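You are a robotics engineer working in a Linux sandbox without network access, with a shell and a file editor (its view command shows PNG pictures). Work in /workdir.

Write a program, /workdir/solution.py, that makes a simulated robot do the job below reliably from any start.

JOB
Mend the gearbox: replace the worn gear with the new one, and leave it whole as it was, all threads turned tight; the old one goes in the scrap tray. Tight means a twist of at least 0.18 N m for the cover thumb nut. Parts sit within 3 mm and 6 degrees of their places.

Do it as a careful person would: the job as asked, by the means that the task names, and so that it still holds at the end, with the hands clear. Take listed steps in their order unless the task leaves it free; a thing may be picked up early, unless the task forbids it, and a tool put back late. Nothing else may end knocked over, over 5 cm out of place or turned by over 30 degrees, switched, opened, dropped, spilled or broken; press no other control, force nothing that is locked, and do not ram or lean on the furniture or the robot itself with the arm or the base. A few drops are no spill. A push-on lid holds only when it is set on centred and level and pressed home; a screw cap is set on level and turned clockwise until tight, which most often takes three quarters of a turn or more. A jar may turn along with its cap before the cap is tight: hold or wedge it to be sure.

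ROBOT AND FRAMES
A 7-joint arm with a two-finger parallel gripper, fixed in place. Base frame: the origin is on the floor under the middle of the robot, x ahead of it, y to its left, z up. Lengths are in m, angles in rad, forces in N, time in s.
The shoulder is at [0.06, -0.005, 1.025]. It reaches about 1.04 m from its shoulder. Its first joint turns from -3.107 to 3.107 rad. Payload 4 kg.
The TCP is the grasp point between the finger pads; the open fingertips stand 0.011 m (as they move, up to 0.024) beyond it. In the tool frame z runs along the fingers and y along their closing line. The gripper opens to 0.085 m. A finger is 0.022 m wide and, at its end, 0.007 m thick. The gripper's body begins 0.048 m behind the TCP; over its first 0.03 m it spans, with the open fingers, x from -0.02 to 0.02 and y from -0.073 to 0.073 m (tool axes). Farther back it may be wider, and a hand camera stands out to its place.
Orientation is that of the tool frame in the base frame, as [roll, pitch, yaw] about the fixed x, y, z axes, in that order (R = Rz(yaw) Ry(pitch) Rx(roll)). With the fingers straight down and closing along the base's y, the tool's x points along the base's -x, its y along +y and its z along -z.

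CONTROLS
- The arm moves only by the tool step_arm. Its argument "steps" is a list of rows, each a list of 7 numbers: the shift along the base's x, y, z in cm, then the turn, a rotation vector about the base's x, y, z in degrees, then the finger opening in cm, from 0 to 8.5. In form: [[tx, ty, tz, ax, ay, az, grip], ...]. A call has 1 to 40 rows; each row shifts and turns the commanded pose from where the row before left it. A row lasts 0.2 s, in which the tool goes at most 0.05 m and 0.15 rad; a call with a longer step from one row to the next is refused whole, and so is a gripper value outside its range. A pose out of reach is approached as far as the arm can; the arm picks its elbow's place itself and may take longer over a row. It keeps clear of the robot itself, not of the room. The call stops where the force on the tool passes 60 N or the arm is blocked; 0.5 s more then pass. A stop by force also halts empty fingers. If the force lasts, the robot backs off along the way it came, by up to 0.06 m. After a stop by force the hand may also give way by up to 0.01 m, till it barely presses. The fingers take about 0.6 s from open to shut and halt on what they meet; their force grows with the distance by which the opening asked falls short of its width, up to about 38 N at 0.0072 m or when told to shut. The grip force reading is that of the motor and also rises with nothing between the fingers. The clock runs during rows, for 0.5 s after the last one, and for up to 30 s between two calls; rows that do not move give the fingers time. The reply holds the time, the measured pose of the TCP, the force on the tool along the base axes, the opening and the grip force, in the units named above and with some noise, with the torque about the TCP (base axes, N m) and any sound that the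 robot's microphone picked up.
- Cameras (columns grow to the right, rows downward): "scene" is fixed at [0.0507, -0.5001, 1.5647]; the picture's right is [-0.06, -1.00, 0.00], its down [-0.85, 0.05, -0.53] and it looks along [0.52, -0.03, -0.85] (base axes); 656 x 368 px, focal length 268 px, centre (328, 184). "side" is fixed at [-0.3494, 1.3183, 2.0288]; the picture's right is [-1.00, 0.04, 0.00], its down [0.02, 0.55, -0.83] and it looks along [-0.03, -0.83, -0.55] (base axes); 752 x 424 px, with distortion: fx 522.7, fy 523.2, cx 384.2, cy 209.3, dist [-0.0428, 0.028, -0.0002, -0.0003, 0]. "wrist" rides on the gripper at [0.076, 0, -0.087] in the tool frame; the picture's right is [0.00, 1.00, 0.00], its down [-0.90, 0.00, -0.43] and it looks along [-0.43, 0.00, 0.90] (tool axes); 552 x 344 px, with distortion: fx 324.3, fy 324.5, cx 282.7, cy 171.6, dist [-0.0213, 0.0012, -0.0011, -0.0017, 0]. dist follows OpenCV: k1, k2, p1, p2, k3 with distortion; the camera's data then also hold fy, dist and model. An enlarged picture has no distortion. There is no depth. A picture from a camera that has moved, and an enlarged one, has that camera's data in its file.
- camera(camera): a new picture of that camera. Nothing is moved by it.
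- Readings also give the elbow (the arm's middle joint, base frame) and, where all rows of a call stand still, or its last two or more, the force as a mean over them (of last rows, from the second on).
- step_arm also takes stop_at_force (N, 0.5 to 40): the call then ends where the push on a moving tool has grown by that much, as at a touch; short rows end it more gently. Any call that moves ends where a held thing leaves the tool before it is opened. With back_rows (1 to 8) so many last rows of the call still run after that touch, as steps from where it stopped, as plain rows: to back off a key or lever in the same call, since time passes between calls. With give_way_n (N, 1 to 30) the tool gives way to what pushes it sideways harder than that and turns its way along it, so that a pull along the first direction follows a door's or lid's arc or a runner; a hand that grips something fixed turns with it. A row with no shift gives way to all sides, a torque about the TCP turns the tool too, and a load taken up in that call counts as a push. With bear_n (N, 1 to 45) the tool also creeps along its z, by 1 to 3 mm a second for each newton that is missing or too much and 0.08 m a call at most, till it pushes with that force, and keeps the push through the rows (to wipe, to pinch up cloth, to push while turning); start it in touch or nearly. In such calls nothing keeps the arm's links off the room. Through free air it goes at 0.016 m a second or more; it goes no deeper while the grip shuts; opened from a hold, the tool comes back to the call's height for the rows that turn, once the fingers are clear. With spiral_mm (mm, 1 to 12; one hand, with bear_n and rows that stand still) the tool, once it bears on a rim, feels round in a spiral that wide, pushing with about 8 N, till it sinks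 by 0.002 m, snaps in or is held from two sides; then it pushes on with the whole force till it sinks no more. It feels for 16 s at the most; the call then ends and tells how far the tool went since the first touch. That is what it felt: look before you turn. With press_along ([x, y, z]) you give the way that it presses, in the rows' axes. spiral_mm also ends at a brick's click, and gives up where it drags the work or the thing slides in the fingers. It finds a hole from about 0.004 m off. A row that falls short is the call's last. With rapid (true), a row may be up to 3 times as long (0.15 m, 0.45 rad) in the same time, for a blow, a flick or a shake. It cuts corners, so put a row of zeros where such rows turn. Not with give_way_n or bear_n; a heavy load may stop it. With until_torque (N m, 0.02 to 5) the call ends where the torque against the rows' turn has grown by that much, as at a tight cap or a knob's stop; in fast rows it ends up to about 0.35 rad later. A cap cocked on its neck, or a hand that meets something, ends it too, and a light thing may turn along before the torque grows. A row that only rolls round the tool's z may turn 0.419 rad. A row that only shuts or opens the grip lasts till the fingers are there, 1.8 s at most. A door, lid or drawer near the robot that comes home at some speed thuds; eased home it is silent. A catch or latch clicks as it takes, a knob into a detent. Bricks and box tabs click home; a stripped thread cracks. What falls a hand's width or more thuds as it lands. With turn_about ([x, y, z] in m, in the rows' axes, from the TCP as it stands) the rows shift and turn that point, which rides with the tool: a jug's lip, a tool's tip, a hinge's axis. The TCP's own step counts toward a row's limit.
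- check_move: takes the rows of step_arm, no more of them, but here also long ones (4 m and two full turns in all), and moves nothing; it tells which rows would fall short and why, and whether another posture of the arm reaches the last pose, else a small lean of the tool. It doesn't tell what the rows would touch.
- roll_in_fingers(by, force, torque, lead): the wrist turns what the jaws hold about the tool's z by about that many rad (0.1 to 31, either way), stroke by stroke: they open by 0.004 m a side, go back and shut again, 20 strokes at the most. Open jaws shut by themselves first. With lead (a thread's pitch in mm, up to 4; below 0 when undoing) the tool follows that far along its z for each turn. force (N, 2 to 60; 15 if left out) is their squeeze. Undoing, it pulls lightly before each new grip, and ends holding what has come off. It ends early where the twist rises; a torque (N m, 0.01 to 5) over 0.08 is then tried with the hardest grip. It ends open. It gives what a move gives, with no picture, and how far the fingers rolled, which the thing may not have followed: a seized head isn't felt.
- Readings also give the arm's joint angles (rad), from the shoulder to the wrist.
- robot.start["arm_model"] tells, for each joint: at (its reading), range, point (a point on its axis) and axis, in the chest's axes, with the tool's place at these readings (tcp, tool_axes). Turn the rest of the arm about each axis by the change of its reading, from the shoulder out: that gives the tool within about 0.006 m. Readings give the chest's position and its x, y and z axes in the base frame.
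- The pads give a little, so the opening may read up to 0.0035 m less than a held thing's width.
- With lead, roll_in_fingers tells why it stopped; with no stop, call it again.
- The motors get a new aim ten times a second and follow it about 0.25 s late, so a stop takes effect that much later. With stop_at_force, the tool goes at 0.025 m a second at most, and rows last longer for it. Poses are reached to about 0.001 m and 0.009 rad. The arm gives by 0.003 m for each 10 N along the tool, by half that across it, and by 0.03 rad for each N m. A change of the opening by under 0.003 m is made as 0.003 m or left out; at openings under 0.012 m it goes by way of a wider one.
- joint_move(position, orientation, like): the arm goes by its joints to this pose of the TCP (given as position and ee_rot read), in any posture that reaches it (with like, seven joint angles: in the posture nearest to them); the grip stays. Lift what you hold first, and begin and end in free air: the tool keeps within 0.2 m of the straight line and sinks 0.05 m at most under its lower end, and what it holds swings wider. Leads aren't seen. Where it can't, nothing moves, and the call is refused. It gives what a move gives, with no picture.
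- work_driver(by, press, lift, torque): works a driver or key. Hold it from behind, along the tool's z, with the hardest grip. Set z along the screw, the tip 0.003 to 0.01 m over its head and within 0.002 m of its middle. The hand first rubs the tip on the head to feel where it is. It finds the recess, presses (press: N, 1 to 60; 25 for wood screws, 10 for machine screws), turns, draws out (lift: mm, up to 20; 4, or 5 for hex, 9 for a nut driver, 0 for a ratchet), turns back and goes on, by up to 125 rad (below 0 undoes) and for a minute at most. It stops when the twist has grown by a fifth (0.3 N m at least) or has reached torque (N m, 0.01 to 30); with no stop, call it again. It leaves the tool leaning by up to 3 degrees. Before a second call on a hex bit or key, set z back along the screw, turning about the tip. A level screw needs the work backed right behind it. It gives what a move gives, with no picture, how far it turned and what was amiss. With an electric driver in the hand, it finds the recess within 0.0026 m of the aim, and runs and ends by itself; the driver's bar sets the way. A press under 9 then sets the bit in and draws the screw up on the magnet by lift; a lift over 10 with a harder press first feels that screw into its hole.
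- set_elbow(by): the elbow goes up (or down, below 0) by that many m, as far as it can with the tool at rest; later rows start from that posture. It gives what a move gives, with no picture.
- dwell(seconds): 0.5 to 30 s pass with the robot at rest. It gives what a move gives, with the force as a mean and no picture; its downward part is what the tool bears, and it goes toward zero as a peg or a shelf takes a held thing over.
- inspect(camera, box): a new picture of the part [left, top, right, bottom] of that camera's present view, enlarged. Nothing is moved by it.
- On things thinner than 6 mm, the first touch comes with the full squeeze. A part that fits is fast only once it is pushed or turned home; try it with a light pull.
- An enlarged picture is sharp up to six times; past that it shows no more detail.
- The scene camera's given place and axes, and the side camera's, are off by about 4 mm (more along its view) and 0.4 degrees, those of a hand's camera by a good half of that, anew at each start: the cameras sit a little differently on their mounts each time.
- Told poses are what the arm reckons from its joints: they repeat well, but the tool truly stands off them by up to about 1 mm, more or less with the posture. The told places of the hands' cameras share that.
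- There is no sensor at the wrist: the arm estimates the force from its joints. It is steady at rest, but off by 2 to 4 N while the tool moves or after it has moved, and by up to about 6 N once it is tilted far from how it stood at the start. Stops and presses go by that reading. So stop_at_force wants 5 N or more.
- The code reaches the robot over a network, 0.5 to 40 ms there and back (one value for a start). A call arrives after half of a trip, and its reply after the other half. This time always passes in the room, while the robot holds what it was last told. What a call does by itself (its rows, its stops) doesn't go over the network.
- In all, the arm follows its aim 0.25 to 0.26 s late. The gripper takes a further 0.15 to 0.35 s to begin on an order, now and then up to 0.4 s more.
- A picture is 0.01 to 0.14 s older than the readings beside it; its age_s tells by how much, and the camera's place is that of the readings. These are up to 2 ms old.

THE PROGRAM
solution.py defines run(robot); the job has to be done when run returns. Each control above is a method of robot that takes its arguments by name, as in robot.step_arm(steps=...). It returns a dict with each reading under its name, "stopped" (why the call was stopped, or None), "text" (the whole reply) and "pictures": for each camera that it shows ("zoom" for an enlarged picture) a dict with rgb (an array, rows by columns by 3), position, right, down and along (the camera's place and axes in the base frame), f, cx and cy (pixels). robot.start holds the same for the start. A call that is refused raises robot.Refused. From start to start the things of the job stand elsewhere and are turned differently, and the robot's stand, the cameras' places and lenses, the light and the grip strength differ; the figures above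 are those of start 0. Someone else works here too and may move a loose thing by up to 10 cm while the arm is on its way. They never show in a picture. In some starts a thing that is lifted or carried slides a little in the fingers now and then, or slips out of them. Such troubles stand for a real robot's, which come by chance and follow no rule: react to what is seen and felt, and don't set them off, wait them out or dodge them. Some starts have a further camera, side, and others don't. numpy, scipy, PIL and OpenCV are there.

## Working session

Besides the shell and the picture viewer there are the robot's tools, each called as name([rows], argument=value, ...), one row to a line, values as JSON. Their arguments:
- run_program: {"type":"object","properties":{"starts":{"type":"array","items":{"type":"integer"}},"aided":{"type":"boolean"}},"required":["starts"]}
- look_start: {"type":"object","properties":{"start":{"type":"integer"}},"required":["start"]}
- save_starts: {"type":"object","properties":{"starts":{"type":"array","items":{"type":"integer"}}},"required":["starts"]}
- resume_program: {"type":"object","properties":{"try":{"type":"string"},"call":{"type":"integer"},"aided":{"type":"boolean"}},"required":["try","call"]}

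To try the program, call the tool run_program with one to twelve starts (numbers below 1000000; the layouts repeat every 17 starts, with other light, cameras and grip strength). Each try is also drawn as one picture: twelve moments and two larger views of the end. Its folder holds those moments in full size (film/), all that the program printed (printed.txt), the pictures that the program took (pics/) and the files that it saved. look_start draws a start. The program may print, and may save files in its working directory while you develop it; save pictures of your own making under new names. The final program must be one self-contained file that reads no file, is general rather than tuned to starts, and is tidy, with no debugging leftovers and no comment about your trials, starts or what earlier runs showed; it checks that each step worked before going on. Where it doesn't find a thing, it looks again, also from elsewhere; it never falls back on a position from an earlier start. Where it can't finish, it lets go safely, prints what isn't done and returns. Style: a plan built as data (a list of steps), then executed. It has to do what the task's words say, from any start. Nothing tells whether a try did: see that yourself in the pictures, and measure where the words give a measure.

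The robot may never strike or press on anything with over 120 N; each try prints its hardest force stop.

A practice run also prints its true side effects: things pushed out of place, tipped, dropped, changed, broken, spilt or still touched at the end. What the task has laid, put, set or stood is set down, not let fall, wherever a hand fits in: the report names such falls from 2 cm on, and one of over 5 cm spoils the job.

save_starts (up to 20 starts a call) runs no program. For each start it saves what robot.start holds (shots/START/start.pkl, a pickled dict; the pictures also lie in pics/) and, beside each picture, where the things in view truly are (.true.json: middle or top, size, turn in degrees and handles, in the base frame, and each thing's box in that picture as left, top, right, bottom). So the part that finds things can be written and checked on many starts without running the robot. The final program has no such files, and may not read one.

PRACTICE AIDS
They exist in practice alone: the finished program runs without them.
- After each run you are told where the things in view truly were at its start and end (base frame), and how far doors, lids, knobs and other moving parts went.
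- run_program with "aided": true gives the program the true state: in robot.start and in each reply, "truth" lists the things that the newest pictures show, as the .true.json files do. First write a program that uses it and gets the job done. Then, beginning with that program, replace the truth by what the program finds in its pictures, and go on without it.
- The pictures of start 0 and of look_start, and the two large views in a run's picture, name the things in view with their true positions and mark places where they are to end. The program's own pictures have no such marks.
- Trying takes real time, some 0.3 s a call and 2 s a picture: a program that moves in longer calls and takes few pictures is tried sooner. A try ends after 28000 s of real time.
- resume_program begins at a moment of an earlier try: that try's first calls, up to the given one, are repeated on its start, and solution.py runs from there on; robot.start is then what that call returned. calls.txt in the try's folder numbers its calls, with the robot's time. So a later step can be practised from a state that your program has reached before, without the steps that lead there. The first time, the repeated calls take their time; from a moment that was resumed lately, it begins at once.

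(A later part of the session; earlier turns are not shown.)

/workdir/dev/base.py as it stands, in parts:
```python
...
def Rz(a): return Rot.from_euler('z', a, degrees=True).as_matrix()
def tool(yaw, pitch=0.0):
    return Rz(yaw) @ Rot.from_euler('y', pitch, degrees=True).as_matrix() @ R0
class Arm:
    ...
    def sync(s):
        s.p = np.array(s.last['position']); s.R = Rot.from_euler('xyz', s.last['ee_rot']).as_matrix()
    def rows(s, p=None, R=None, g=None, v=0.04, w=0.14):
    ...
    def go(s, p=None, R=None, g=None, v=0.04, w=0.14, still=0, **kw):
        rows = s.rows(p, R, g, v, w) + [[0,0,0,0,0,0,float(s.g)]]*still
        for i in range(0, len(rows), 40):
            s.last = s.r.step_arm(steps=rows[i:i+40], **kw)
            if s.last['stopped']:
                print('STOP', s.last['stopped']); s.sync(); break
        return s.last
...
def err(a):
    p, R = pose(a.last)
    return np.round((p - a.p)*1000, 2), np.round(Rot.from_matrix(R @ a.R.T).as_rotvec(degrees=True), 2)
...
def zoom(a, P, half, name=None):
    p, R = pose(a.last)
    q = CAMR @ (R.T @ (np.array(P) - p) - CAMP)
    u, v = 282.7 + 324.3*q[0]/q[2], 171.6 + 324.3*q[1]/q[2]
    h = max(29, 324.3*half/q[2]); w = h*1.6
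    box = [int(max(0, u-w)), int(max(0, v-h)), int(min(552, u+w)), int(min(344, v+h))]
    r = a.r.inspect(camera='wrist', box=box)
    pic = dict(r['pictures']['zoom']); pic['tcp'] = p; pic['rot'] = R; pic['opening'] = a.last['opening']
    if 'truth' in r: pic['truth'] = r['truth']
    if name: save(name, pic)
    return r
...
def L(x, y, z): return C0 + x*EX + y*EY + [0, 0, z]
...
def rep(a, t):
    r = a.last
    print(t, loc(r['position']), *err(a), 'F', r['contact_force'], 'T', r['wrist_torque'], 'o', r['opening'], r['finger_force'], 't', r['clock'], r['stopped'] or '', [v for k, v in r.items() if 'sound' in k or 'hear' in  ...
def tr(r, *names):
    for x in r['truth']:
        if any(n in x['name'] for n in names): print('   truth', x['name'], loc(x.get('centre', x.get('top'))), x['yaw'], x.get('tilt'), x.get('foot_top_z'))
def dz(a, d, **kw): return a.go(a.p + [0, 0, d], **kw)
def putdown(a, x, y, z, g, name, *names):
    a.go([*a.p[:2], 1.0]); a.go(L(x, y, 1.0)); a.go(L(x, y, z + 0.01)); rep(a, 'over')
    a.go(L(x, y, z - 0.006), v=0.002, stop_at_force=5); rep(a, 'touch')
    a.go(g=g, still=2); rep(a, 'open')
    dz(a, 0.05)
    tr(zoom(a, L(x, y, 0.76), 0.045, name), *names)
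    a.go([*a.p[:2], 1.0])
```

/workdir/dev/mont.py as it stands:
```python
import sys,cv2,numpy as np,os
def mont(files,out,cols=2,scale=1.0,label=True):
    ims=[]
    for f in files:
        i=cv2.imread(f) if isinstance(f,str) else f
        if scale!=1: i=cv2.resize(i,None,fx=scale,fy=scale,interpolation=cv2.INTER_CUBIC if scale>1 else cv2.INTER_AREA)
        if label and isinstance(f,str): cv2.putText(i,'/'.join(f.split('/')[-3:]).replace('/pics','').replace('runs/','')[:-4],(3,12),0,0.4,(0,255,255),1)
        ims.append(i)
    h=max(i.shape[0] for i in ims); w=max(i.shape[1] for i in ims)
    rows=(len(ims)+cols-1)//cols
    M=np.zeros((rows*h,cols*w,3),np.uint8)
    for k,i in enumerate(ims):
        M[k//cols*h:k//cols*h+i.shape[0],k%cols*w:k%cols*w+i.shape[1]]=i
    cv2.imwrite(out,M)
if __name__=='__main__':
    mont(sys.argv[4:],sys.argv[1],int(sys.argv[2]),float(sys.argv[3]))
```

View /workdir/view/a.png

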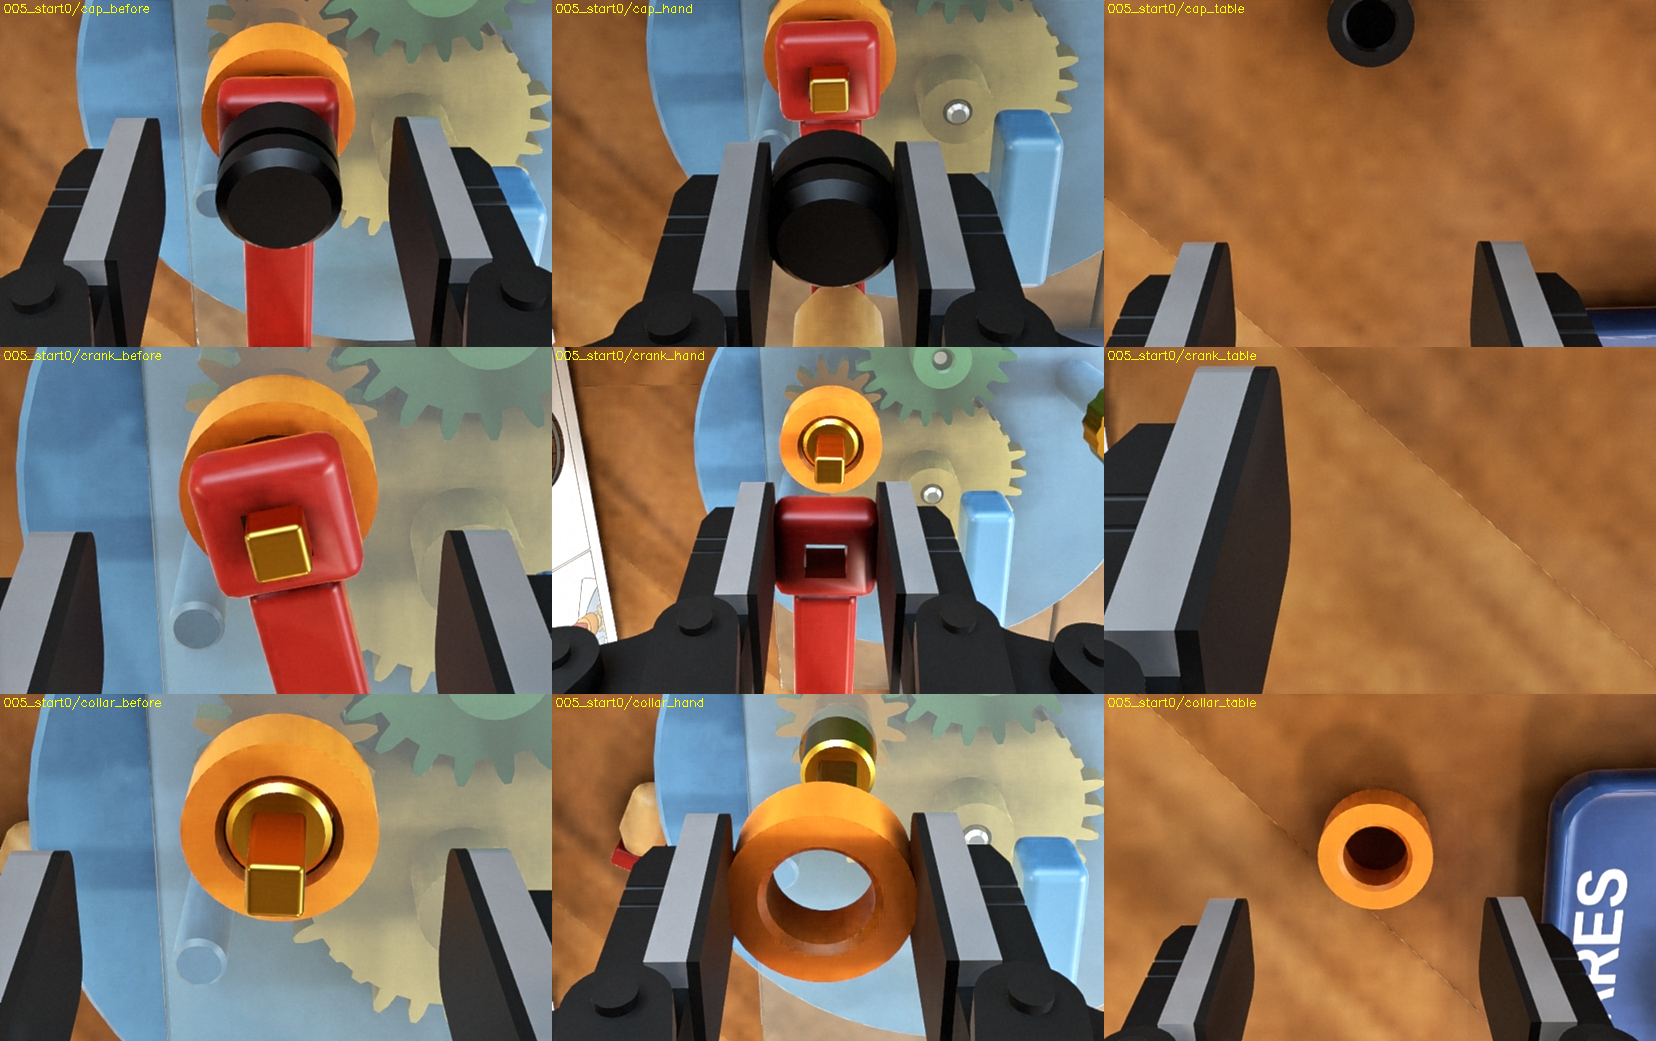

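```bash
cd /workdir; cat > dev/topview.py <<'EOF'
import sys; sys.path.insert(0,'dev')
from mont import *
import json,pickle
ims=[]
for s in range(17):
    st=pickle.load(open(f'shots/{s}/start.pkl','rb')); p=st['pictures']['scene']
    T={x['name']:x for x in json.load(open(f'shots/{s}/pics/000_scene.true.json'))['things']}
    c=np.array(T['ice cream churn']['centre']); ex=np.array([-.7071,-.7071,0]); ey=np.array([.7071,-.7071,0])
    k=400
    X,Y=np.meshgrid(np.arange(-0.55,0.55,1/k),np.arange(0.35,-0.25,-1/k))
    P=c+X[...,None]*ex+Y[...,None]*ey; P[...,2]=0.748
    d=P-p['position']; z=d@p['along']
    im=cv2.remap(p['rgb'][...,::-1].copy(),(p['cx']+p['f']*(d@p['right'])/z).astype('f4'),(p['cy']+p['f']*(d@p['down'])/z).astype('f4'),1)
    def px(w): d=np.array(w)-c; return (int((d@ex+0.55)*k),int((0.35-d@ey)*k))
    cv2.circle(im,px(c),int(.09*k),(0,255,0),1)
    cv2.circle(im,px([.06,0,0]),int(.72*k),(255,255,0),1)
    cv2.circle(im,px([.06,0,0]),int(.80*k),(255,0,255),1)
    cv2.putText(im,str(s),(5,20),0,.7,(0,0,255),2)
    ims.append(im)
    l=lambda w:np.round([(np.array(w)-c)@ex,(np.array(w)-c)@ey],3)
    print(s,'gear',l(T['new gear']['centre']),'scrap',l(T['icream scrap']['top']),'shoulder',l([.06,0,0]), 'dist',[round(float(np.hypot(w[0]-.06,w[1])),3) for w in (T['brass drive pinion']['centre'],T['new gear']['centre'],T['icream scrap']['top'])])
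mont(ims,'view/a.png',4)
EOF
python3 dev/topview.py
```

```text
0 gear [-0.271 -0.08 ] scrap [ 0.298 -0.071] shoulder [-0.054 -0.62 ] dist [0.66, 0.582, 0.652]
1 gear [-0.3   -0.079] scrap [ 0.266 -0.054] shoulder [-0.004 -0.619] dist [0.655, 0.616, 0.627]
2 gear [-0.264 -0.078] scrap [ 0.33  -0.084] shoulder [-0.105 -0.619] dist [0.668, 0.565, 0.69]
3 gear [-0.329 -0.076] scrap [ 0.273 -0.068] shoulder [-0.105 -0.619] dist [0.668, 0.588, 0.668]
4 gear [-0.275 -0.08 ] scrap [ 0.267 -0.06 ] shoulder [-0.104 -0.52 ] dist [0.57, 0.472, 0.59]
5 gear [-0.275 -0.09 ] scrap [ 0.298 -0.067] shoulder [-0.005 -0.67 ] dist [0.705, 0.64, 0.674]
6 gear [-0.303 -0.074] scrap [ 0.298 -0.077] shoulder [-0.054 -0.569] dist [0.61, 0.554, 0.605]
7 gear [-0.276 -0.088] scrap [ 0.323 -0.067] shoulder [ 0.045 -0.619] dist [0.654, 0.621, 0.618]
8 gear [-0.296 -0.082] scrap [ 0.298 -0.058] shoulder [-0.104 -0.52 ] dist [0.57, 0.478, 0.612]
9 gear [-0.293 -0.088] scrap [ 0.321 -0.089] shoulder [ 0.045 -0.619] dist [0.654, 0.63, 0.598]
10 gear [-0.324 -0.082] scrap [ 0.331 -0.085] shoulder [ 0.046 -0.52 ] dist [0.554, 0.573, 0.52]
11 gear [-0.287 -0.085] scrap [ 0.315 -0.077] shoulder [-0.054 -0.62 ] dist [0.66, 0.584, 0.657]
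12 gear [-0.292 -0.067] scrap [ 0.293 -0.071] shoulder [-0.005 -0.52 ] dist [0.555, 0.536, 0.539]
13 gear [-0.31  -0.082] scrap [ 0.277 -0.071] shoulder [-0.105 -0.57 ] dist [0.619, 0.529, 0.629]
14 gear [-0.32  -0.085] scrap [ 0.304 -0.078] shoulder [-0.154 -0.619] dist [0.679, 0.56, 0.709]
15 gear [-0.304 -0.068] scrap [ 0.26 -0.07] shoulder [-0.054 -0.569] dist [0.61, 0.56, 0.59]
16 gear [-0.263 -0.072] scrap [ 0.317 -0.088] shoulder [-0.004 -0.619] dist [0.655, 0.605, 0.621]
```

View /workdir/view/a.png

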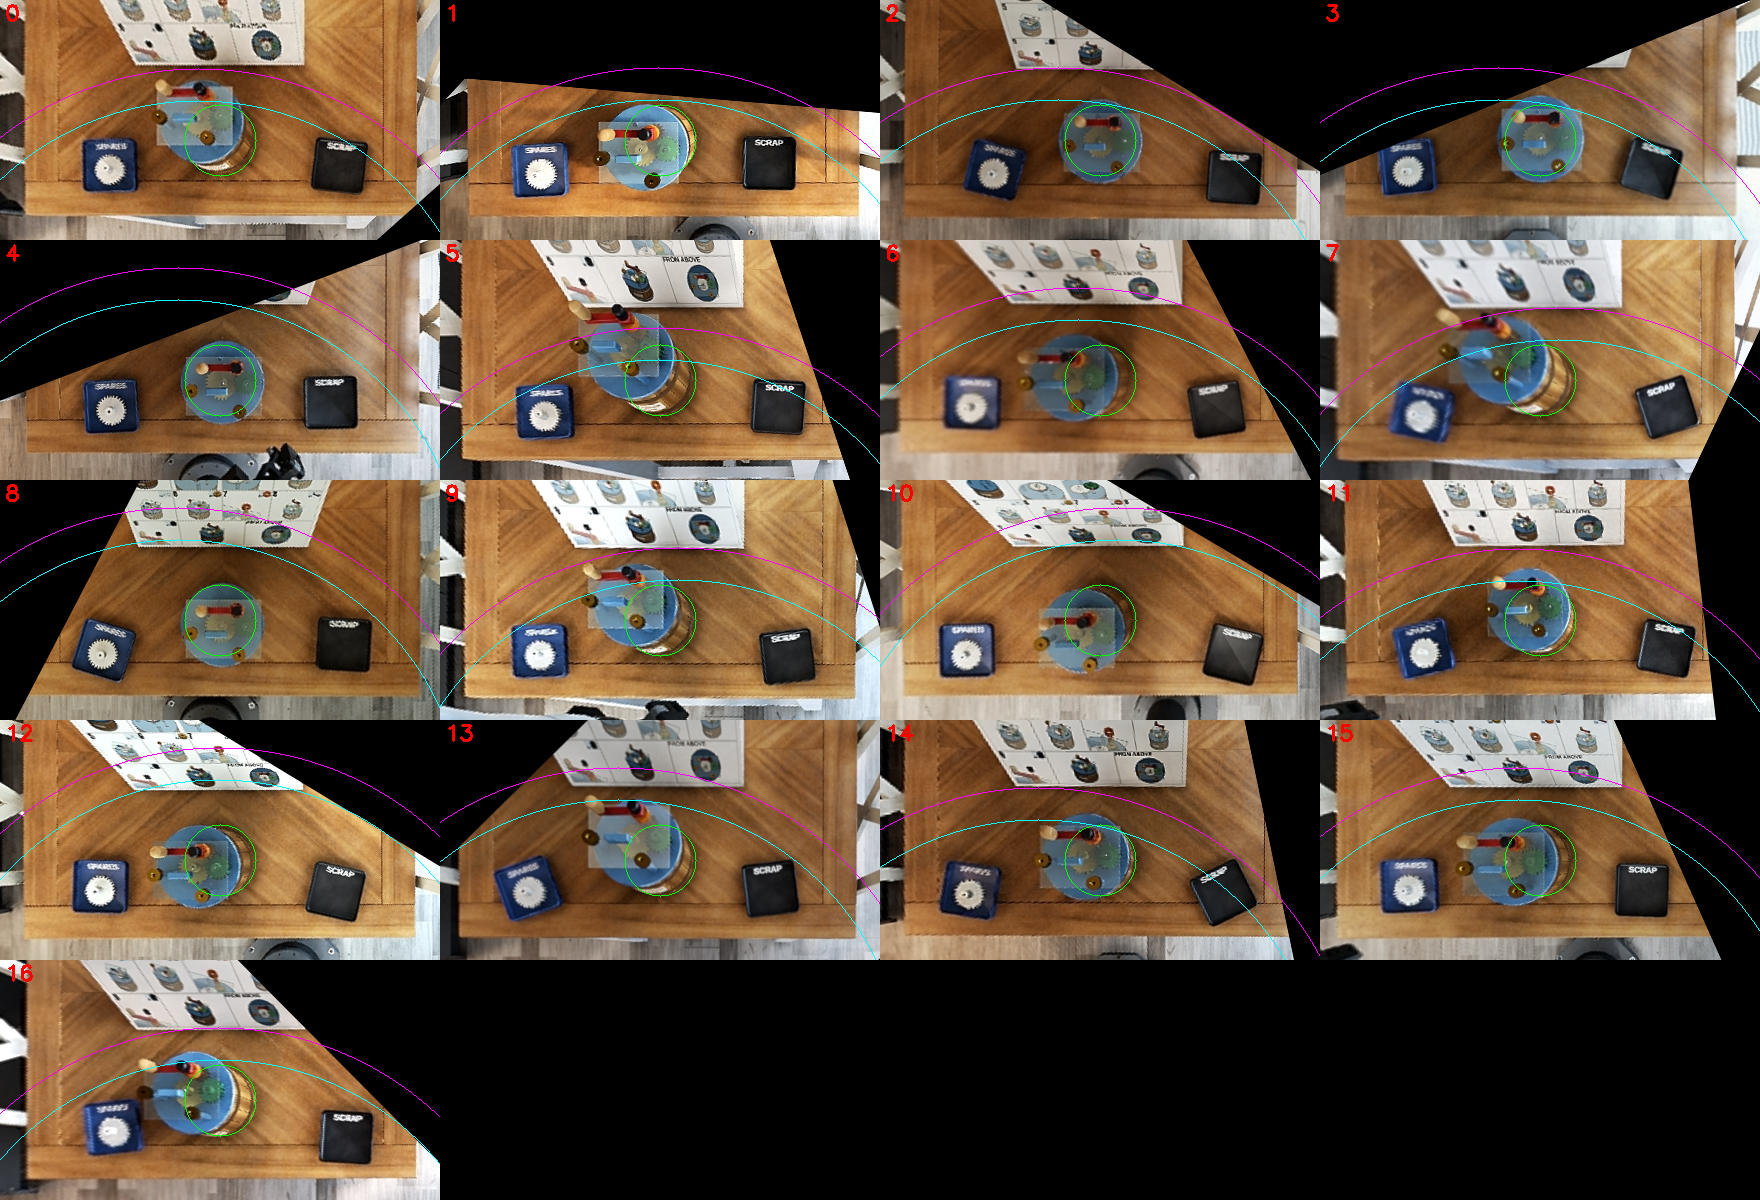

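```bash
cd /workdir; python3 - <<'EOF'
s=open('dev/base.py').read()
i=s.index('def putdown')
s=s[:i]+'''def putdown(a, x, y, z, g, name, *names, R=None):
    a.go([*a.p[:2], 0.975]); a.go(L(x, y, 0.975), R); a.go(L(x, y, z + 0.01), v=0.025); rep(a, 'over')
    a.go(L(x, y, z - 0.006), v=0.002, stop_at_force=5); rep(a, 'touch')
    a.go(g=g, still=2)
    dz(a, 0.04)
    tr(zoom(a, L(x, y, 0.76), 0.045, name), *names)
    a.go([*a.p[:2], 0.975])
'''
s=s.replace("print('STOP', s.last['stopped']); ","").replace("r['stopped'] or ''","(r['stopped'] or '')[:60]")
open('dev/base.py','w').write(s)
EOF
cat dev/base.py > solution.py; cat >> solution.py <<'EOF'
def run(robot):
    a = Arm(robot)
    px, py = 0.029, 0.034
    a.go(L(0, 0, 1.02), tool(45), g=4.0)
    a.go(L(px, py, 0.975))
    a.go(L(px, py, 0.951), still=1)
    a.go(g=0)
    dz(a, 0.024, v=0.004)
    putdown(a, 0.165, 0.02, 0.951 - 0.924 + 0.748, 4.0, 'cap_table', 'cap')
    a.go(L(px, py, 0.975))
    a.go(L(px, py, 0.9385), still=1)
    a.go(g=0)
    dz(a, 0.03, v=0.004)
    a.go(L(0, 0, 0.98)); a.go(L(0, 0, 0.98), tool(135))
    putdown(a, -0.17, 0.0, 0.9385 - 0.913 + 0.748+0.004, 4.0, 'crank_table', 'crank')
    a.go(L(px, py, 0.975), tool(45), g=4.6)
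    a.go(L(px, py, 0.927), still=1)
    a.go(g=0)
    dz(a, 0.04, v=0.005)
    putdown(a, 0.165, -0.04, 0.927 - 0.901 + 0.748, 4.6, 'collar_table', 'collar')
    a.go(L(0.034, -0.055, 0.975), tool(90), g=4.0)
    a.go(L(0.034, -0.055, 0.930), still=1); rep(a, 'at nut')
    zoom(a, L(0.034, -0.055, 0.91), 0.03, 'nut_before')
    for i in range(4):
        a.last = robot.roll_in_fingers(by=-10, force=30, lead=-1.25)
        print(a.last['text'].split('joint angles')[0].replace('\n', '; '), '|', a.last['text'].split('chest axes')[1][50:]); a.sync()
        tr(zoom(a, a.p - [0, 0, 0.02], 0.03, f'nut_roll{i}'), 'nut')
EOF
```

```text
(no output)
```

run_program(starts=[0], aided=true)

```text
start 0: the program ran to its end; ended at 307 s after 50 calls; force stops 0; side effects: none; picture: runs/006_start0/film.png
truly, at the start (base frame, m): ice cream churn middle [0.46, -0.477, 0.827], turned -135.0 degrees; new gear middle [0.595, -0.229, 0.764], turned -134.0 degrees; green double gear middle [0.424, -0.512, 0.877], turned -135.0 degrees; brass drive pinion middle [0.464, -0.522, 0.897], turned -135.0 degrees; clear gear cover middle [0.455, -0.476, 0.907], turned -135.0 degrees; orange spacer collar middle [0.464, -0.521, 0.907], turned -135.0 degrees; red churn crank middle [0.488, -0.497, 0.934], turned -135.0 degrees; cover thumb nut middle [0.495, -0.424, 0.909], turned -135.0 degrees; cover thumb nut middle [0.397, -0.462, 0.909], turned -135.0 degrees; black crank cap middle [0.464, -0.521, 0.933], turned -135.0 degrees; worn gear middle [0.46, -0.477, 0.874], turned -135.0 degrees; icream scrap top [0.199, -0.637, 0.752], turned -142.0 degrees; blue spares tray middle [0.602, -0.236, 0.756], turned -134.0 degrees
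truly, at the end (base frame, m): ice cream churn middle [0.459, -0.476, 0.827], turned -135.0 degrees; new gear middle [0.595, -0.229, 0.764], turned -134.0 degrees; green double gear middle [0.424, -0.512, 0.877], turned -134.0 degrees; brass drive pinion middle [0.463, -0.522, 0.897], turned -136.0 degrees; clear gear cover middle [0.455, -0.476, 0.907], turned -135.0 degrees; orange spacer collar middle [0.314, -0.566, 0.754], turned -131.0 degrees; red churn crank middle [0.555, -0.332, 0.769], turned -46.0 degrees; cover thumb nut middle [0.495, -0.424, 0.909], turned -135.0 degrees; cover thumb nut middle [0.397, -0.462, 0.914], turned 64.0 degrees; black crank cap middle [0.358, -0.608, 0.756], turned -134.0 degrees; worn gear middle [0.459, -0.476, 0.874], turned -135.0 degrees; icream scrap top [0.199, -0.637, 0.752], turned -142.0 degrees; scrap tray middle [0.199, -0.637, 0.756], turned -142.0 degrees; churn leaflet middle [0.658, -0.674, 0.881], turned -135.0 degrees; blue spares tray middle [0.602, -0.236, 0.756], turned -134.0 degrees
.000e-01  7.884e+02] [-0.43 -0.01  0.9 ] [-0.06 -0.19 -0.32] F [2.2, -1.7, 3.6] T [0.29, 0.49, -0.02] o 0.0224 37.9 t 32.2  []
touch [-170.3   -0.   774.2] [0.17 0.19 2.7 ] [ 0.27 -0.03 -0.44] F [1.9, -0.5, 6.4] T [0.32, 0.32, -0.04] o 0.0221 38.0 t 34.5  []
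   truth red churn crank [-170.2  -35.3  769. ] -46.0 1 [0.747, 0.791]
   truth black crank cap [164.3  20.6 756. ] -134.0 0 [0.748, 0.764]
over [165.5 -39.8 783.7] [-0.26 -0.51 -0.3 ] [0.06 0.06 0.01] F [0.5, -1.2, 5.2] T [0.2, 0.12, -0.09] o 0.0301 37.9 t 50.3  []
touch [165.5 -40.  773.9] [0. 0. 0.] [0. 0. 0.] F [0.6, -0.3, 4.1] T [0.02, 0.16, -0.06] o 0.0301 37.5 t 52.6 stopped in row 9: the force on the tool changed by as much a []
   truth orange spacer collar [165.7 -40.2 754. ] -131.0 0 [0.748, 0.76]
at nut [ 33.7 -55.5 930. ] [-0.09  0.55  0.  ] [-0.23 -0.02 -0.07] F [2.3, -1.9, 0.8] T [0.42, 0.39, -0.34] o 0.0397 0.0 t 59.8  []
clock: 113.0; position: [0.3979, -0.4627, 0.9318]; ee_rot: [3.138, -0.002, 2.135]; contact_force: [-1.0, -2.0, 2.5]; mean force: [-1.02, -2.03, 2.5]; wrist_torque: [0.23, -0.19, -0.25]; opening: 0.0406; finger_force: 0.1;  | 0]]
fingers rolled: -10.001
strokes: 5
   truth cover thumb nut [-62.7 -12.7 909. ] -135.0 0 [0.901, 0.917]
   truth cover thumb nut [ 33.5 -55.1 911. ] 78.0 0 [0.903, 0.919]
clock: 180.6; position: [0.3977, -0.4624, 0.9335]; ee_rot: [-3.133, -0.002, -0.426]; contact_force: [0.1, 0.3, 0.3]; mean force: [0.1, 0.28, 0.19]; wrist_torque: [-0.02, 0.07, -0.19]; opening: 0.0406; finger_force: 0.0;  | 0]]
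fingers rolled: -10.001
strokes: 5
   truth cover thumb nut [-62.7 -12.7 909. ] -135.0 0 [0.901, 0.917]
   truth cover thumb nut [ 33.5 -55.1 912. ] -69.0 0 [0.904, 0.92]
clock: 239.0; position: [0.3975, -0.4628, 0.9353]; ee_rot: [-3.123, -0.012, 0.161]; contact_force: [2.1, -2.2, 2.6]; mean force: [2.08, -2.19, 2.59]; wrist_torque: [0.22, 0.35, -0.26]; opening: 0.0406; finger_force: 0.1;  | 0]]
fingers rolled: -10.001
strokes: 5
   truth cover thumb nut [-62.7 -12.7 909. ] -135.0 0 [0.901, 0.917]
   truth cover thumb nut [ 33.5 -55.1 914. ] 145.0 0 [0.906, 0.922]
clock: 306.7; position: [0.3979, -0.4626, 0.9356]; ee_rot: [-3.133, -0.01, 0.171]; contact_force: [2.7, -0.6, 5.1]; mean force: [2.64, -0.68, 5.05]; wrist_torque: [0.16, 0.48, -0.18]; opening: 0.0403; finger_force: 0.1;  | 0]]
fingers rolled: -6.231
strokes: 8
   truth cover thumb nut [-62.7 -12.7 909. ] -135.0 0 [0.901, 0.917]
   truth cover thumb nut [ 33.5 -55.1 914. ] 64.0 0 [0.906, 0.922]
```

```bash
cd /workdir; cut -c1-230 runs/006_start0/printed.txt | head -6; tail -8 runs/006_start0/calls.txt; P=runs/006_start0; python3 dev/mont.py view/a.png 3 1 $P/cap_table.png $P/crank_table.png $P/nut_before.png $P/nut_roll0.png $P/nut_roll2.png $P/nut_roll3.png; python3 - <<'EOF'
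import json
for n in ['cap_table','crank_table','collar_table','nut_before','nut_roll0','nut_roll1','nut_roll2','nut_roll3']:
    d=json.load(open(f'runs/006_start0/{n}.json'))
    print(n,[ (t['centre']) for t in d['truth'] if 'ice' in t['name']])
EOF
```

```text
over [165.1  20.5 784.1] [ 0.31 -0.39 -0.9 ] [-0.06 -0.06  0.07] F [0.5, -1.5, 4.0] T [0.07, 0.12, -0.11] o 0.0208 37.6 t 11.8  []
touch [165.4  20.3 774.4] [0. 0. 0.] [0. 0. 0.] F [0.7, -1.1, 4.2] T [0.11, 0.23, -0.23] o 0.0208 38.0 t 14.2 stopped in row 9: the force on the tool changed by as much a []
   truth black crank cap [164.3  20.6 756. ] -134.0 0 [0.748, 0.764]
over [-1.697e+02 -3.000e-01  7.884e+02] [-0.43 -0.01  0.9 ] [-0.06 -0.19 -0.32] F [2.2, -1.7, 3.6] T [0.29, 0.49, -0.02] o 0.0224 37.9 t 32.2  []
touch [-170.3   -0.   774.2] [0.17 0.19 2.7 ] [ 0.27 -0.03 -0.44] F [1.9, -0.5, 6.4] T [0.32, 0.32, -0.04] o 0.0221 38.0 t 34.5  []
   truth red churn crank [-170.2  -35.3  769. ] -46.0 1 [0.747, 0.791]
43 113.0 s roll_in_fingers
44 113.1 s inspect
45 180.6 s roll_in_fingers
46 180.6 s inspect
47 239.0 s roll_in_fingers
48 239.0 s inspect
49 306.7 s roll_in_fingers
50 306.7 s inspect
cap_table [[0.46, -0.477, 0.827]]
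crank_table [[0.46, -0.476, 0.827]]
collar_table [[0.46, -0.476, 0.827]]
nut_before [[0.46, -0.476, 0.827]]
nut_roll0 [[0.46, -0.476, 0.827]]
nut_roll1 [[0.46, -0.476, 0.827]]
nut_roll2 [[0.46, -0.476, 0.827]]
nut_roll3 [[0.459, -0.476, 0.827]]
```

View /workdir/view/a.png

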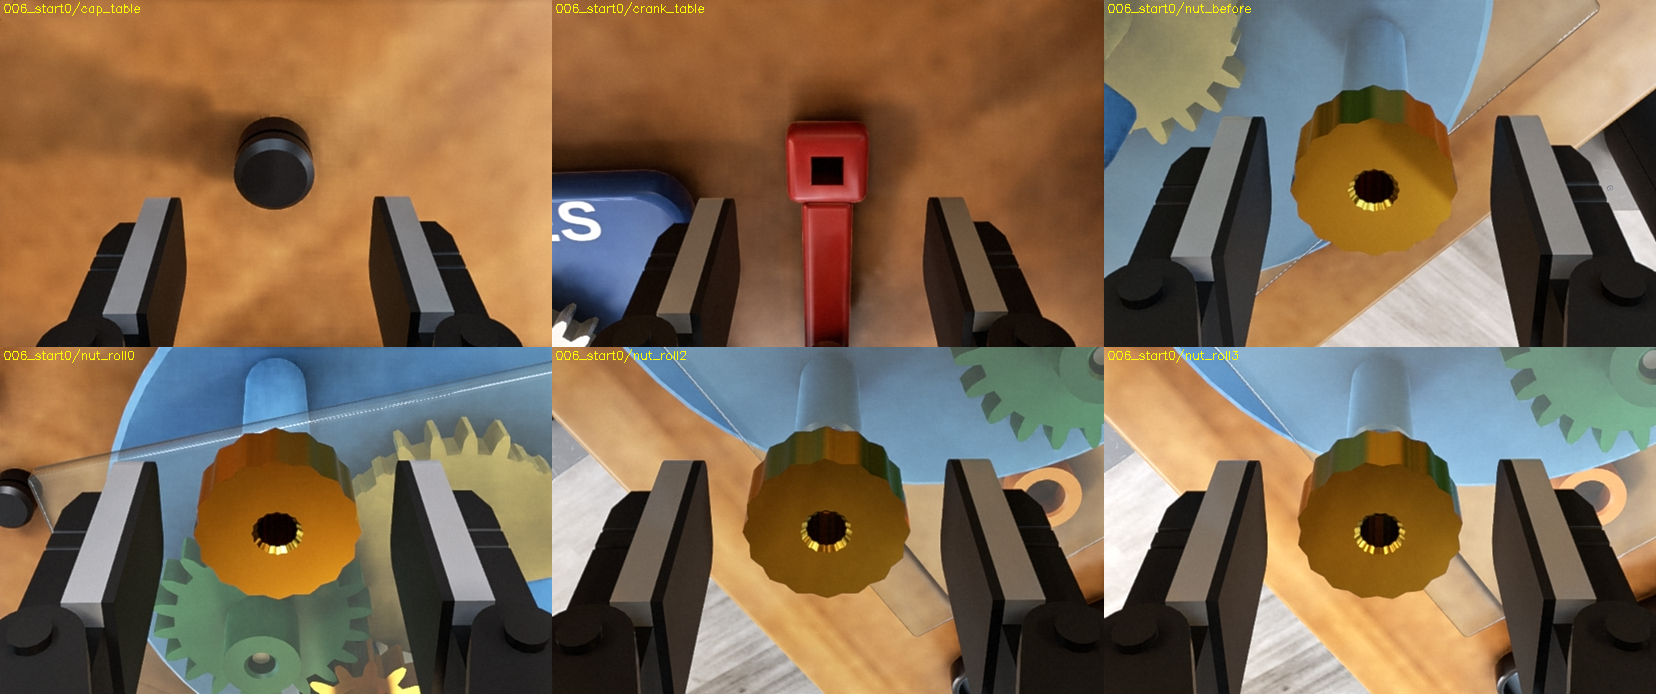

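```bash
cd /workdir; cat dev/base.py > solution.py; cat >> solution.py <<'EOF'
def turn(a, deg, rate=20, lead=1.0, **kw):
    n = max(1, math.ceil(abs(deg)/rate))
    rows = [[0, 0, deg/n/360*lead/10, 0, 0, deg/n, float(a.g)]]*n
    a.last = a.r.step_arm(steps=rows, **kw)
    a.p = a.p + [0, 0, deg/360*lead/1000]; a.R = Rz(deg) @ a.R
    if a.last['stopped']: a.sync()
    r = a.last
    print('turn', deg, 'yaw', round(math.degrees(r['ee_rot'][2])+180, 1), 'err', err(a)[1][2], 'z', r['position'][2], 'F', r['contact_force'], 'Tz', r['wrist_torque'][2], 'o', r['opening'], 'q7', r['joint angles'][6], (r['stopped'] or '')[:70], r.get('heard', ''))
def run(robot):
    a = Arm(robot); a.g = 4.0
    a.go(L(0.0335, -0.0551, 0.930), tool(90))
    for d in (5, 5, -5, -5, 30, -30): turn(a, d)
    a.go(g=0)
    for d in [2]*6 + [10]*3: turn(a, d)
    tr(zoom(a, a.p - [0, 0, 0.02], 0.03), 'thumb', 'ice')
    for d in [-10]*2 + [-2]*14: turn(a, d)
    tr(zoom(a, a.p - [0, 0, 0.02], 0.03), 'thumb', 'ice')
    print(a.last['text'])
EOF
```

```text
(no output)
```

resume_program(try="006_start0", call=41, aided=true)

```text
start 0: the program ran to its end; ended at 85 s after 35 calls; force stops 0; side effects: icream nut1 is still touched; picture: runs/007_start0/film.png
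truly, at the start (base frame, m): ice cream churn middle [0.46, -0.477, 0.827], turned -135.0 degrees; new gear middle [0.595, -0.229, 0.764], turned -134.0 degrees; green double gear middle [0.424, -0.512, 0.877], turned -135.0 degrees; brass drive pinion middle [0.464, -0.522, 0.897], turned -135.0 degrees; clear gear cover middle [0.455, -0.476, 0.907], turned -135.0 degrees; orange spacer collar middle [0.464, -0.521, 0.907], turned -135.0 degrees; red churn crank middle [0.488, -0.497, 0.934], turned -135.0 degrees; cover thumb nut middle [0.495, -0.424, 0.909], turned -135.0 degrees; cover thumb nut middle [0.397, -0.462, 0.909], turned -135.0 degrees; black crank cap middle [0.464, -0.521, 0.933], turned -135.0 degrees; worn gear middle [0.46, -0.477, 0.874], turned -135.0 degrees; icream scrap top [0.199, -0.637, 0.752], turned -142.0 degrees; blue spares tray middle [0.602, -0.236, 0.756], turned -134.0 degrees
truly, at the end (base frame, m): ice cream churn middle [0.46, -0.477, 0.827], turned -135.0 degrees; new gear middle [0.595, -0.229, 0.764], turned -134.0 degrees; green double gear middle [0.424, -0.512, 0.877], turned -134.0 degrees; brass drive pinion middle [0.463, -0.522, 0.897], turned -136.0 degrees; clear gear cover middle [0.455, -0.476, 0.907], turned -135.0 degrees; orange spacer collar middle [0.314, -0.566, 0.754], turned -131.0 degrees; red churn crank middle [0.555, -0.332, 0.769], turned -46.0 degrees; cover thumb nut middle [0.495, -0.424, 0.909], turned -135.0 degrees; cover thumb nut middle [0.397, -0.462, 0.909], turned -140.0 degrees; black crank cap middle [0.358, -0.608, 0.756], turned -134.0 degrees; worn gear middle [0.46, -0.477, 0.874], turned -135.0 degrees; icream scrap top [0.199, -0.637, 0.752], turned -142.0 degrees;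 scrap tray middle [0.199, -0.637, 0.756], turned -142.0 degrees; churn leaflet middle [0.658, -0.674, 0.881], turned -135.0 degrees; blue spares tray middle [0.602, -0.236, 0.756], turned -134.0 degrees
 q7 -0.318  
turn 10 yaw 111.9 err -0.13 z 0.9299 F [0.9, 1.3, 3.4] Tz -0.06 o 0.0269 q7 -0.166  
turn 10 yaw 122.0 err 0.02 z 0.9299 F [0.9, -0.8, 3.4] Tz -0.31 o 0.0269 q7 -0.009  
turn 10 yaw 131.7 err -0.3 z 0.93 F [0.7, -1.3, 3.1] Tz -0.05 o 0.0269 q7 0.141  
   truth ice cream churn [-1.20e+00 -7.00e-01  8.27e+02] -135.0 0 [0.748, 0.906]
   truth cover thumb nut [-62.7 -12.7 909. ] -135.0 0 [0.901, 0.917]
   truth cover thumb nut [ 33.5 -55.1 909. ] -93.0 0 [0.901, 0.917]
turn -10 yaw 122.0 err 0.02 z 0.9299 F [1.6, -2.1, 3.7] Tz -0.19 o 0.0269 q7 -0.007  
turn -10 yaw 111.8 err -0.18 z 0.9299 F [1.5, 0.5, 2.8] Tz -0.24 o 0.0269 q7 -0.164  
turn -2 yaw 109.8 err -0.19 z 0.9299 F [2.2, -0.6, 1.3] Tz -0.22 o 0.0269 q7 -0.195  
turn -2 yaw 108.1 err 0.09 z 0.9299 F [1.9, -0.2, 1.8] Tz -0.24 o 0.0269 q7 -0.222  
turn -2 yaw 105.9 err -0.08 z 0.9299 F [-1.1, -1.6, 3.1] Tz -0.17 o 0.0269 q7 -0.257  
turn -2 yaw 104.1 err 0.08 z 0.9299 F [1.2, -0.2, 2.5] Tz -0.15 o 0.0269 q7 -0.283  
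turn -2 yaw 101.9 err -0.1 z 0.9299 F [-0.5, -1.6, 2.7] Tz -0.05 o 0.0269 q7 -0.318  
turn -2 yaw 100.3 err 0.3 z 0.9299 F [1.3, -2.4, 3.5] Tz -0.03 o 0.0269 q7 -0.342  
turn -2 yaw 98.0 err 0.01 z 0.9299 F [-1.2, -1.0, 1.1] Tz -0.08 o 0.0269 q7 -0.377  
turn -2 yaw 96.2 err 0.23 z 0.9298 F [1.3, -1.0, 2.0] Tz -0.12 o 0.0269 q7 -0.405  
turn -2 yaw 93.9 err -0.12 z 0.9298 F [1.0, 0.0, 2.8] Tz -0.13 o 0.0269 q7 -0.44  
turn -2 yaw 92.0 err -0.01 z 0.9298 F [2.5, -1.8, 1.4] Tz -0.06 o 0.0269 q7 -0.469  
turn -2 yaw 90.1 err 0.1 z 0.9298 F [3.2, 0.0, 2.1] Tz -0.04 o 0.0269 q7 -0.497  
turn -2 yaw 88.2 err 0.21 z 0.9298 F [4.5, 1.8, 3.0] Tz 0.03 o 0.0269 q7 -0.527  
turn -2 yaw 86.4 err 0.38 z 0.9298 F [4.6, 0.8, 3.6] Tz 0.1 o 0.0269 q7 -0.555  
turn -2 yaw 84.6 err 0.6 z 0.9298 F [4.5, 0.8, 5.0] Tz 0.01 o 0.0269 q7 -0.583  
   truth ice cream churn [-5.00e-01  1.00e-01  8.27e+02] -135.0 0 [0.748, 0.907]
   truth cover thumb nut [-62.7 -12.7 909. ] -135.0 0 [0.901, 0.917]
   truth cover thumb nut [ 33.5 -55.1 909. ] -140.0 0 [0.901, 0.917]
clock: 85.0
position: [0.3976, -0.4614, 0.9298]
ee_rot: [-3.135, 0.004, -1.665]
contact_force: [4.5, 0.8, 5.0]
wrist_torque: [0.24, 0.48, 0.01]
opening: 0.0269
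finger_force: 38.6
joint angles: [-0.801, 0.716, 0.281, 1.206, -0.202, 1.244, -0.583]
elbow: [0.2489, -0.203, 1.3409]
joints allow a turn about the tool's z of: [2.793, -4.363]
chest position: [-0.0001, 0.0001, 1.0248]
chest axes: [[1.0, 0.0, -0.0001], [0.0, 1.0, 0.0], [0.0001, 0.0, 1.0]]
```

```bash
cd /workdir; head -14 runs/007_start0/printed.txt; cat runs/007_start0/calls.txt | tail -40 | head -8
```

```text
turn 5 yaw 95.0 err -0.03 z 0.9296 F [0.1, -1.7, 2.5] Tz -0.23 o 0.0397 q7 -0.426  
turn 5 yaw 99.9 err -0.1 z 0.9298 F [0.3, -1.5, 4.1] Tz -0.28 o 0.0397 q7 -0.351  
turn -5 yaw 95.1 err 0.09 z 0.9302 F [1.1, -1.5, 2.3] Tz -0.28 o 0.0397 q7 -0.424  
turn -5 yaw 89.9 err -0.07 z 0.9299 F [1.0, -1.0, 0.9] Tz -0.3 o 0.0397 q7 -0.504  
turn 30 yaw 120.0 err 0.01 z 0.9297 F [2.7, -0.8, 2.3] Tz -0.11 o 0.0397 q7 -0.178  
turn -30 yaw 89.9 err -0.07 z 0.9298 F [2.7, -1.6, 2.0] Tz -0.21 o 0.0397 q7 -0.504  
turn 2 yaw 92.0 err -0.01 z 0.9299 F [2.4, 1.7, 1.1] Tz -0.33 o 0.0269 q7 -0.473  
turn 2 yaw 93.6 err -0.4 z 0.9299 F [2.3, -0.7, 2.7] Tz -0.33 o 0.0269 q7 -0.449  
turn 2 yaw 95.7 err -0.28 z 0.9299 F [0.2, -1.1, 3.1] Tz -0.32 o 0.0269 q7 -0.415  
turn 2 yaw 97.7 err -0.28 z 0.9299 F [0.3, -2.0, 1.4] Tz -0.18 o 0.0269 q7 -0.386  
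turn 2 yaw 100.0 err 0.01 z 0.9299 F [0.1, -0.6, 2.6] Tz -0.24 o 0.0269 q7 -0.349  
turn 2 yaw 102.0 err 0.02 z 0.9299 F [1.5, -1.9, 3.5] Tz -0.15 o 0.0269 q7 -0.318  
turn 10 yaw 111.9 err -0.13 z 0.9299 F [0.9, 1.3, 3.4] Tz -0.06 o 0.0269 q7 -0.166  
turn 10 yaw 122.0 err 0.02 z 0.9299 F [0.9, -0.8, 3.4] Tz -0.31 o 0.0269 q7 -0.009  
37 55.3 s step_arm
38 55.3 s inspect
39 56.9 s step_arm
40 58.6 s step_arm
41 59.8 s step_arm
42 60.5 s step_arm
43 61.2 s step_arm
44 62.0 s step_arm
```

```bash
cd /workdir; python3 - <<'EOF'
s=open('solution.py').read()
s=s[:s.index('def run(robot)')]
open('dev/base.py','w').write(s)
open('solution.py','w').write(s+'''def run(robot):
    a = Arm(robot); a.g = 0
    for k in range(6):
        for d in [-2]*3: turn(a, d)
        tr(zoom(a, a.p - [0, 0, 0.02], 0.03), 'thumb', 'ice')
        print(a.last['wrist_torque'], [l for l in a.last['text'].split('\\n') if 'crack' in l or 'click' in l])
    a.go(g=4, still=3); turn(a, 0)
    tr(zoom(a, a.p - [0, 0, 0.02], 0.03), 'thumb', 'ice')
''')
EOF
```

```text
(no output)
```

resume_program(try="007_start0", call=75, aided=true)

```text
start 0: the program ran to its end; ended at 101 s after 27 calls; force stops 0; side effects: none; picture: runs/008_start0/film.png
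truly, at the start (base frame, m): ice cream churn middle [0.46, -0.477, 0.827], turned -135.0 degrees; new gear middle [0.595, -0.229, 0.764], turned -134.0 degrees; green double gear middle [0.424, -0.512, 0.877], turned -135.0 degrees; brass drive pinion middle [0.464, -0.522, 0.897], turned -135.0 degrees; clear gear cover middle [0.455, -0.476, 0.907], turned -135.0 degrees; orange spacer collar middle [0.464, -0.521, 0.907], turned -135.0 degrees; red churn crank middle [0.488, -0.497, 0.934], turned -135.0 degrees; cover thumb nut middle [0.495, -0.424, 0.909], turned -135.0 degrees; cover thumb nut middle [0.397, -0.462, 0.909], turned -135.0 degrees; black crank cap middle [0.464, -0.521, 0.933], turned -135.0 degrees; worn gear middle [0.46, -0.477, 0.874], turned -135.0 degrees; icream scrap top [0.199, -0.637, 0.752], turned -142.0 degrees; blue spares tray middle [0.602, -0.236, 0.756], turned -134.0 degrees
truly, at the end (base frame, m): ice cream churn middle [0.46, -0.476, 0.827], turned -135.0 degrees; new gear middle [0.595, -0.229, 0.764], turned -134.0 degrees; green double gear middle [0.424, -0.512, 0.877], turned -134.0 degrees; brass drive pinion middle [0.463, -0.522, 0.897], turned -136.0 degrees; clear gear cover middle [0.455, -0.476, 0.907], turned -135.0 degrees; orange spacer collar middle [0.314, -0.566, 0.754], turned -131.0 degrees; red churn crank middle [0.555, -0.332, 0.769], turned -46.0 degrees; cover thumb nut middle [0.495, -0.424, 0.909], turned -135.0 degrees; cover thumb nut middle [0.397, -0.462, 0.909], turned -152.0 degrees; black crank cap middle [0.358, -0.608, 0.756], turned -134.0 degrees; worn gear middle [0.46, -0.477, 0.874], turned -135.0 degrees; icream scrap top [0.199, -0.637, 0.752], turned -142.0 degrees;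 scrap tray middle [0.199, -0.637, 0.756], turned -142.0 degrees; churn leaflet middle [0.658, -0.674, 0.881], turned -135.0 degrees; blue spares tray middle [0.602, -0.236, 0.756], turned -134.0 degrees
q7 -0.778  
   truth ice cream churn [-5.00e-01  1.00e-01  8.27e+02] -135.0 0 [0.748, 0.906]
   truth cover thumb nut [-62.7 -12.7 909. ] -135.0 0 [0.901, 0.917]
   truth cover thumb nut [ 33.5 -55.1 909. ] -141.0 0 [0.901, 0.917]
[-0.02, 0.1, -0.17] []
turn -2 yaw 70.0 err -0.61 z 0.9298 F [6.3, -1.4, 3.0] Tz -0.17 o 0.0259 q7 -0.808  
turn -2 yaw 68.0 err -0.62 z 0.9299 F [3.3, 0.0, 3.0] Tz -0.14 o 0.0259 q7 -0.838  
turn -2 yaw 65.8 err -0.79 z 0.9299 F [4.5, -0.2, 3.8] Tz -0.27 o 0.0256 q7 -0.874  
   truth ice cream churn [-5.00e-01  1.00e-01  8.27e+02] -135.0 0 [0.748, 0.906]
   truth cover thumb nut [-62.7 -12.7 909. ] -135.0 0 [0.901, 0.917]
   truth cover thumb nut [ 33.5 -55.1 909. ] -141.0 0 [0.901, 0.917]
[-0.1, 0.2, -0.27] []
turn -2 yaw 64.0 err -0.63 z 0.93 F [4.9, -1.6, 2.7] Tz -0.23 o 0.0253 q7 -0.901  
turn -2 yaw 62.2 err -0.4 z 0.93 F [2.9, -2.7, 2.5] Tz -0.03 o 0.0253 q7 -0.93  
turn -2 yaw 60.6 err -0.01 z 0.93 F [4.2, -1.3, 2.2] Tz 0.08 o 0.025 q7 -0.956  
   truth ice cream churn [-5.00e-01  1.00e-01  8.27e+02] -135.0 0 [0.748, 0.906]
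   truth cover thumb nut [-62.7 -12.7 909. ] -135.0 0 [0.901, 0.917]
   truth cover thumb nut [ 33.5 -55.1 909. ] -142.0 0 [0.901, 0.917]
[-0.01, 0.29, 0.08] []
turn -2 yaw 58.5 err -0.13 z 0.93 F [4.1, -1.1, 0.5] Tz 0.12 o 0.025 q7 -0.988  
turn -2 yaw 56.6 err -0.02 z 0.93 F [4.1, 0.3, 2.3] Tz 0.25 o 0.025 q7 -1.016  
turn -2 yaw 54.4 err -0.2 z 0.93 F [4.8, -2.9, 2.4] Tz 0.32 o 0.025 q7 -1.049  
   truth ice cream churn [-1.20e+00 -7.00e-01  8.27e+02] -135.0 0 [0.748, 0.906]
   truth cover thumb nut [-62.7 -12.7 909. ] -135.0 0 [0.901, 0.917]
   truth cover thumb nut [ 33.5 -55.1 909. ] -147.0 0 [0.901, 0.917]
[0.37, 0.4, 0.32] []
turn -2 yaw 52.9 err 0.32 z 0.93 F [3.2, -3.6, 2.2] Tz 0.24 o 0.0253 q7 -1.075  
turn -2 yaw 50.9 err 0.31 z 0.93 F [3.8, -2.7, 3.5] Tz 0.22 o 0.0253 q7 -1.103  
turn -2 yaw 48.8 err 0.19 z 0.93 F [4.2, -2.5, 4.4] Tz 0.4 o 0.0253 q7 -1.14  
   truth ice cream churn [-1.20e+00 -7.00e-01  8.27e+02] -135.0 0 [0.748, 0.906]
   truth cover thumb nut [-62.7 -12.7 909. ] -135.0 0 [0.901, 0.917]
   truth cover thumb nut [ 33.5 -55.1 909. ] -152.0 0 [0.901, 0.917]
[0.16, 0.2, 0.4] []
turn 0 yaw 47.9 err -0.73 z 0.9298 F [2.0, -0.1, 3.0] Tz -0.17 o 0.0403 q7 -1.152  
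   truth ice cream churn [-1.20e+00 -7.00e-01  8.27e+02] -135.0 0 [0.748, 0.906]
   truth cover thumb nut [-62.7 -12.7 909. ] -135.0 0 [0.901, 0.917]
   truth cover thumb nut [ 33.5 -55.1 909. ] -152.0 0 [0.901, 0.917]
```

```bash
cd /workdir; head -20 runs/008_start0/printed.txt
```

```text
turn -2 yaw 82.3 err -0.29 z 0.9299 F [5.1, -1.1, 4.0] Tz 0.09 o 0.0269 q7 -0.62  
turn -2 yaw 80.5 err -0.13 z 0.9299 F [4.8, -1.8, 3.2] Tz -0.01 o 0.0269 q7 -0.646  
turn -2 yaw 78.3 err -0.3 z 0.9298 F [3.2, 1.3, 1.5] Tz -0.14 o 0.0269 q7 -0.681  
   truth ice cream churn [-5.00e-01  1.00e-01  8.27e+02] -135.0 0 [0.748, 0.906]
   truth cover thumb nut [-62.7 -12.7 909. ] -135.0 0 [0.901, 0.917]
   truth cover thumb nut [ 33.5 -55.1 909. ] -141.0 0 [0.901, 0.917]
[-0.06, 0.16, -0.14] []
turn -2 yaw 76.1 err -0.48 z 0.9298 F [2.0, -0.1, 3.6] Tz -0.18 o 0.0269 q7 -0.714  
turn -2 yaw 74.2 err -0.37 z 0.9298 F [4.8, 1.4, 2.6] Tz -0.07 o 0.0262 q7 -0.744  
turn -2 yaw 72.0 err -0.6 z 0.9298 F [5.1, 1.3, 2.7] Tz -0.17 o 0.0262 q7 -0.778  
   truth ice cream churn [-5.00e-01  1.00e-01  8.27e+02] -135.0 0 [0.748, 0.906]
   truth cover thumb nut [-62.7 -12.7 909. ] -135.0 0 [0.901, 0.917]
   truth cover thumb nut [ 33.5 -55.1 909. ] -141.0 0 [0.901, 0.917]
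[-0.02, 0.1, -0.17] []
turn -2 yaw 70.0 err -0.61 z 0.9298 F [6.3, -1.4, 3.0] Tz -0.17 o 0.0259 q7 -0.808  
turn -2 yaw 68.0 err -0.62 z 0.9299 F [3.3, 0.0, 3.0] Tz -0.14 o 0.0259 q7 -0.838  
turn -2 yaw 65.8 err -0.79 z 0.9299 F [4.5, -0.2, 3.8] Tz -0.27 o 0.0256 q7 -0.874  
   truth ice cream churn [-5.00e-01  1.00e-01  8.27e+02] -135.0 0 [0.748, 0.906]
   truth cover thumb nut [-62.7 -12.7 909. ] -135.0 0 [0.901, 0.917]
   truth cover thumb nut [ 33.5 -55.1 909. ] -141.0 0 [0.901, 0.917]
```

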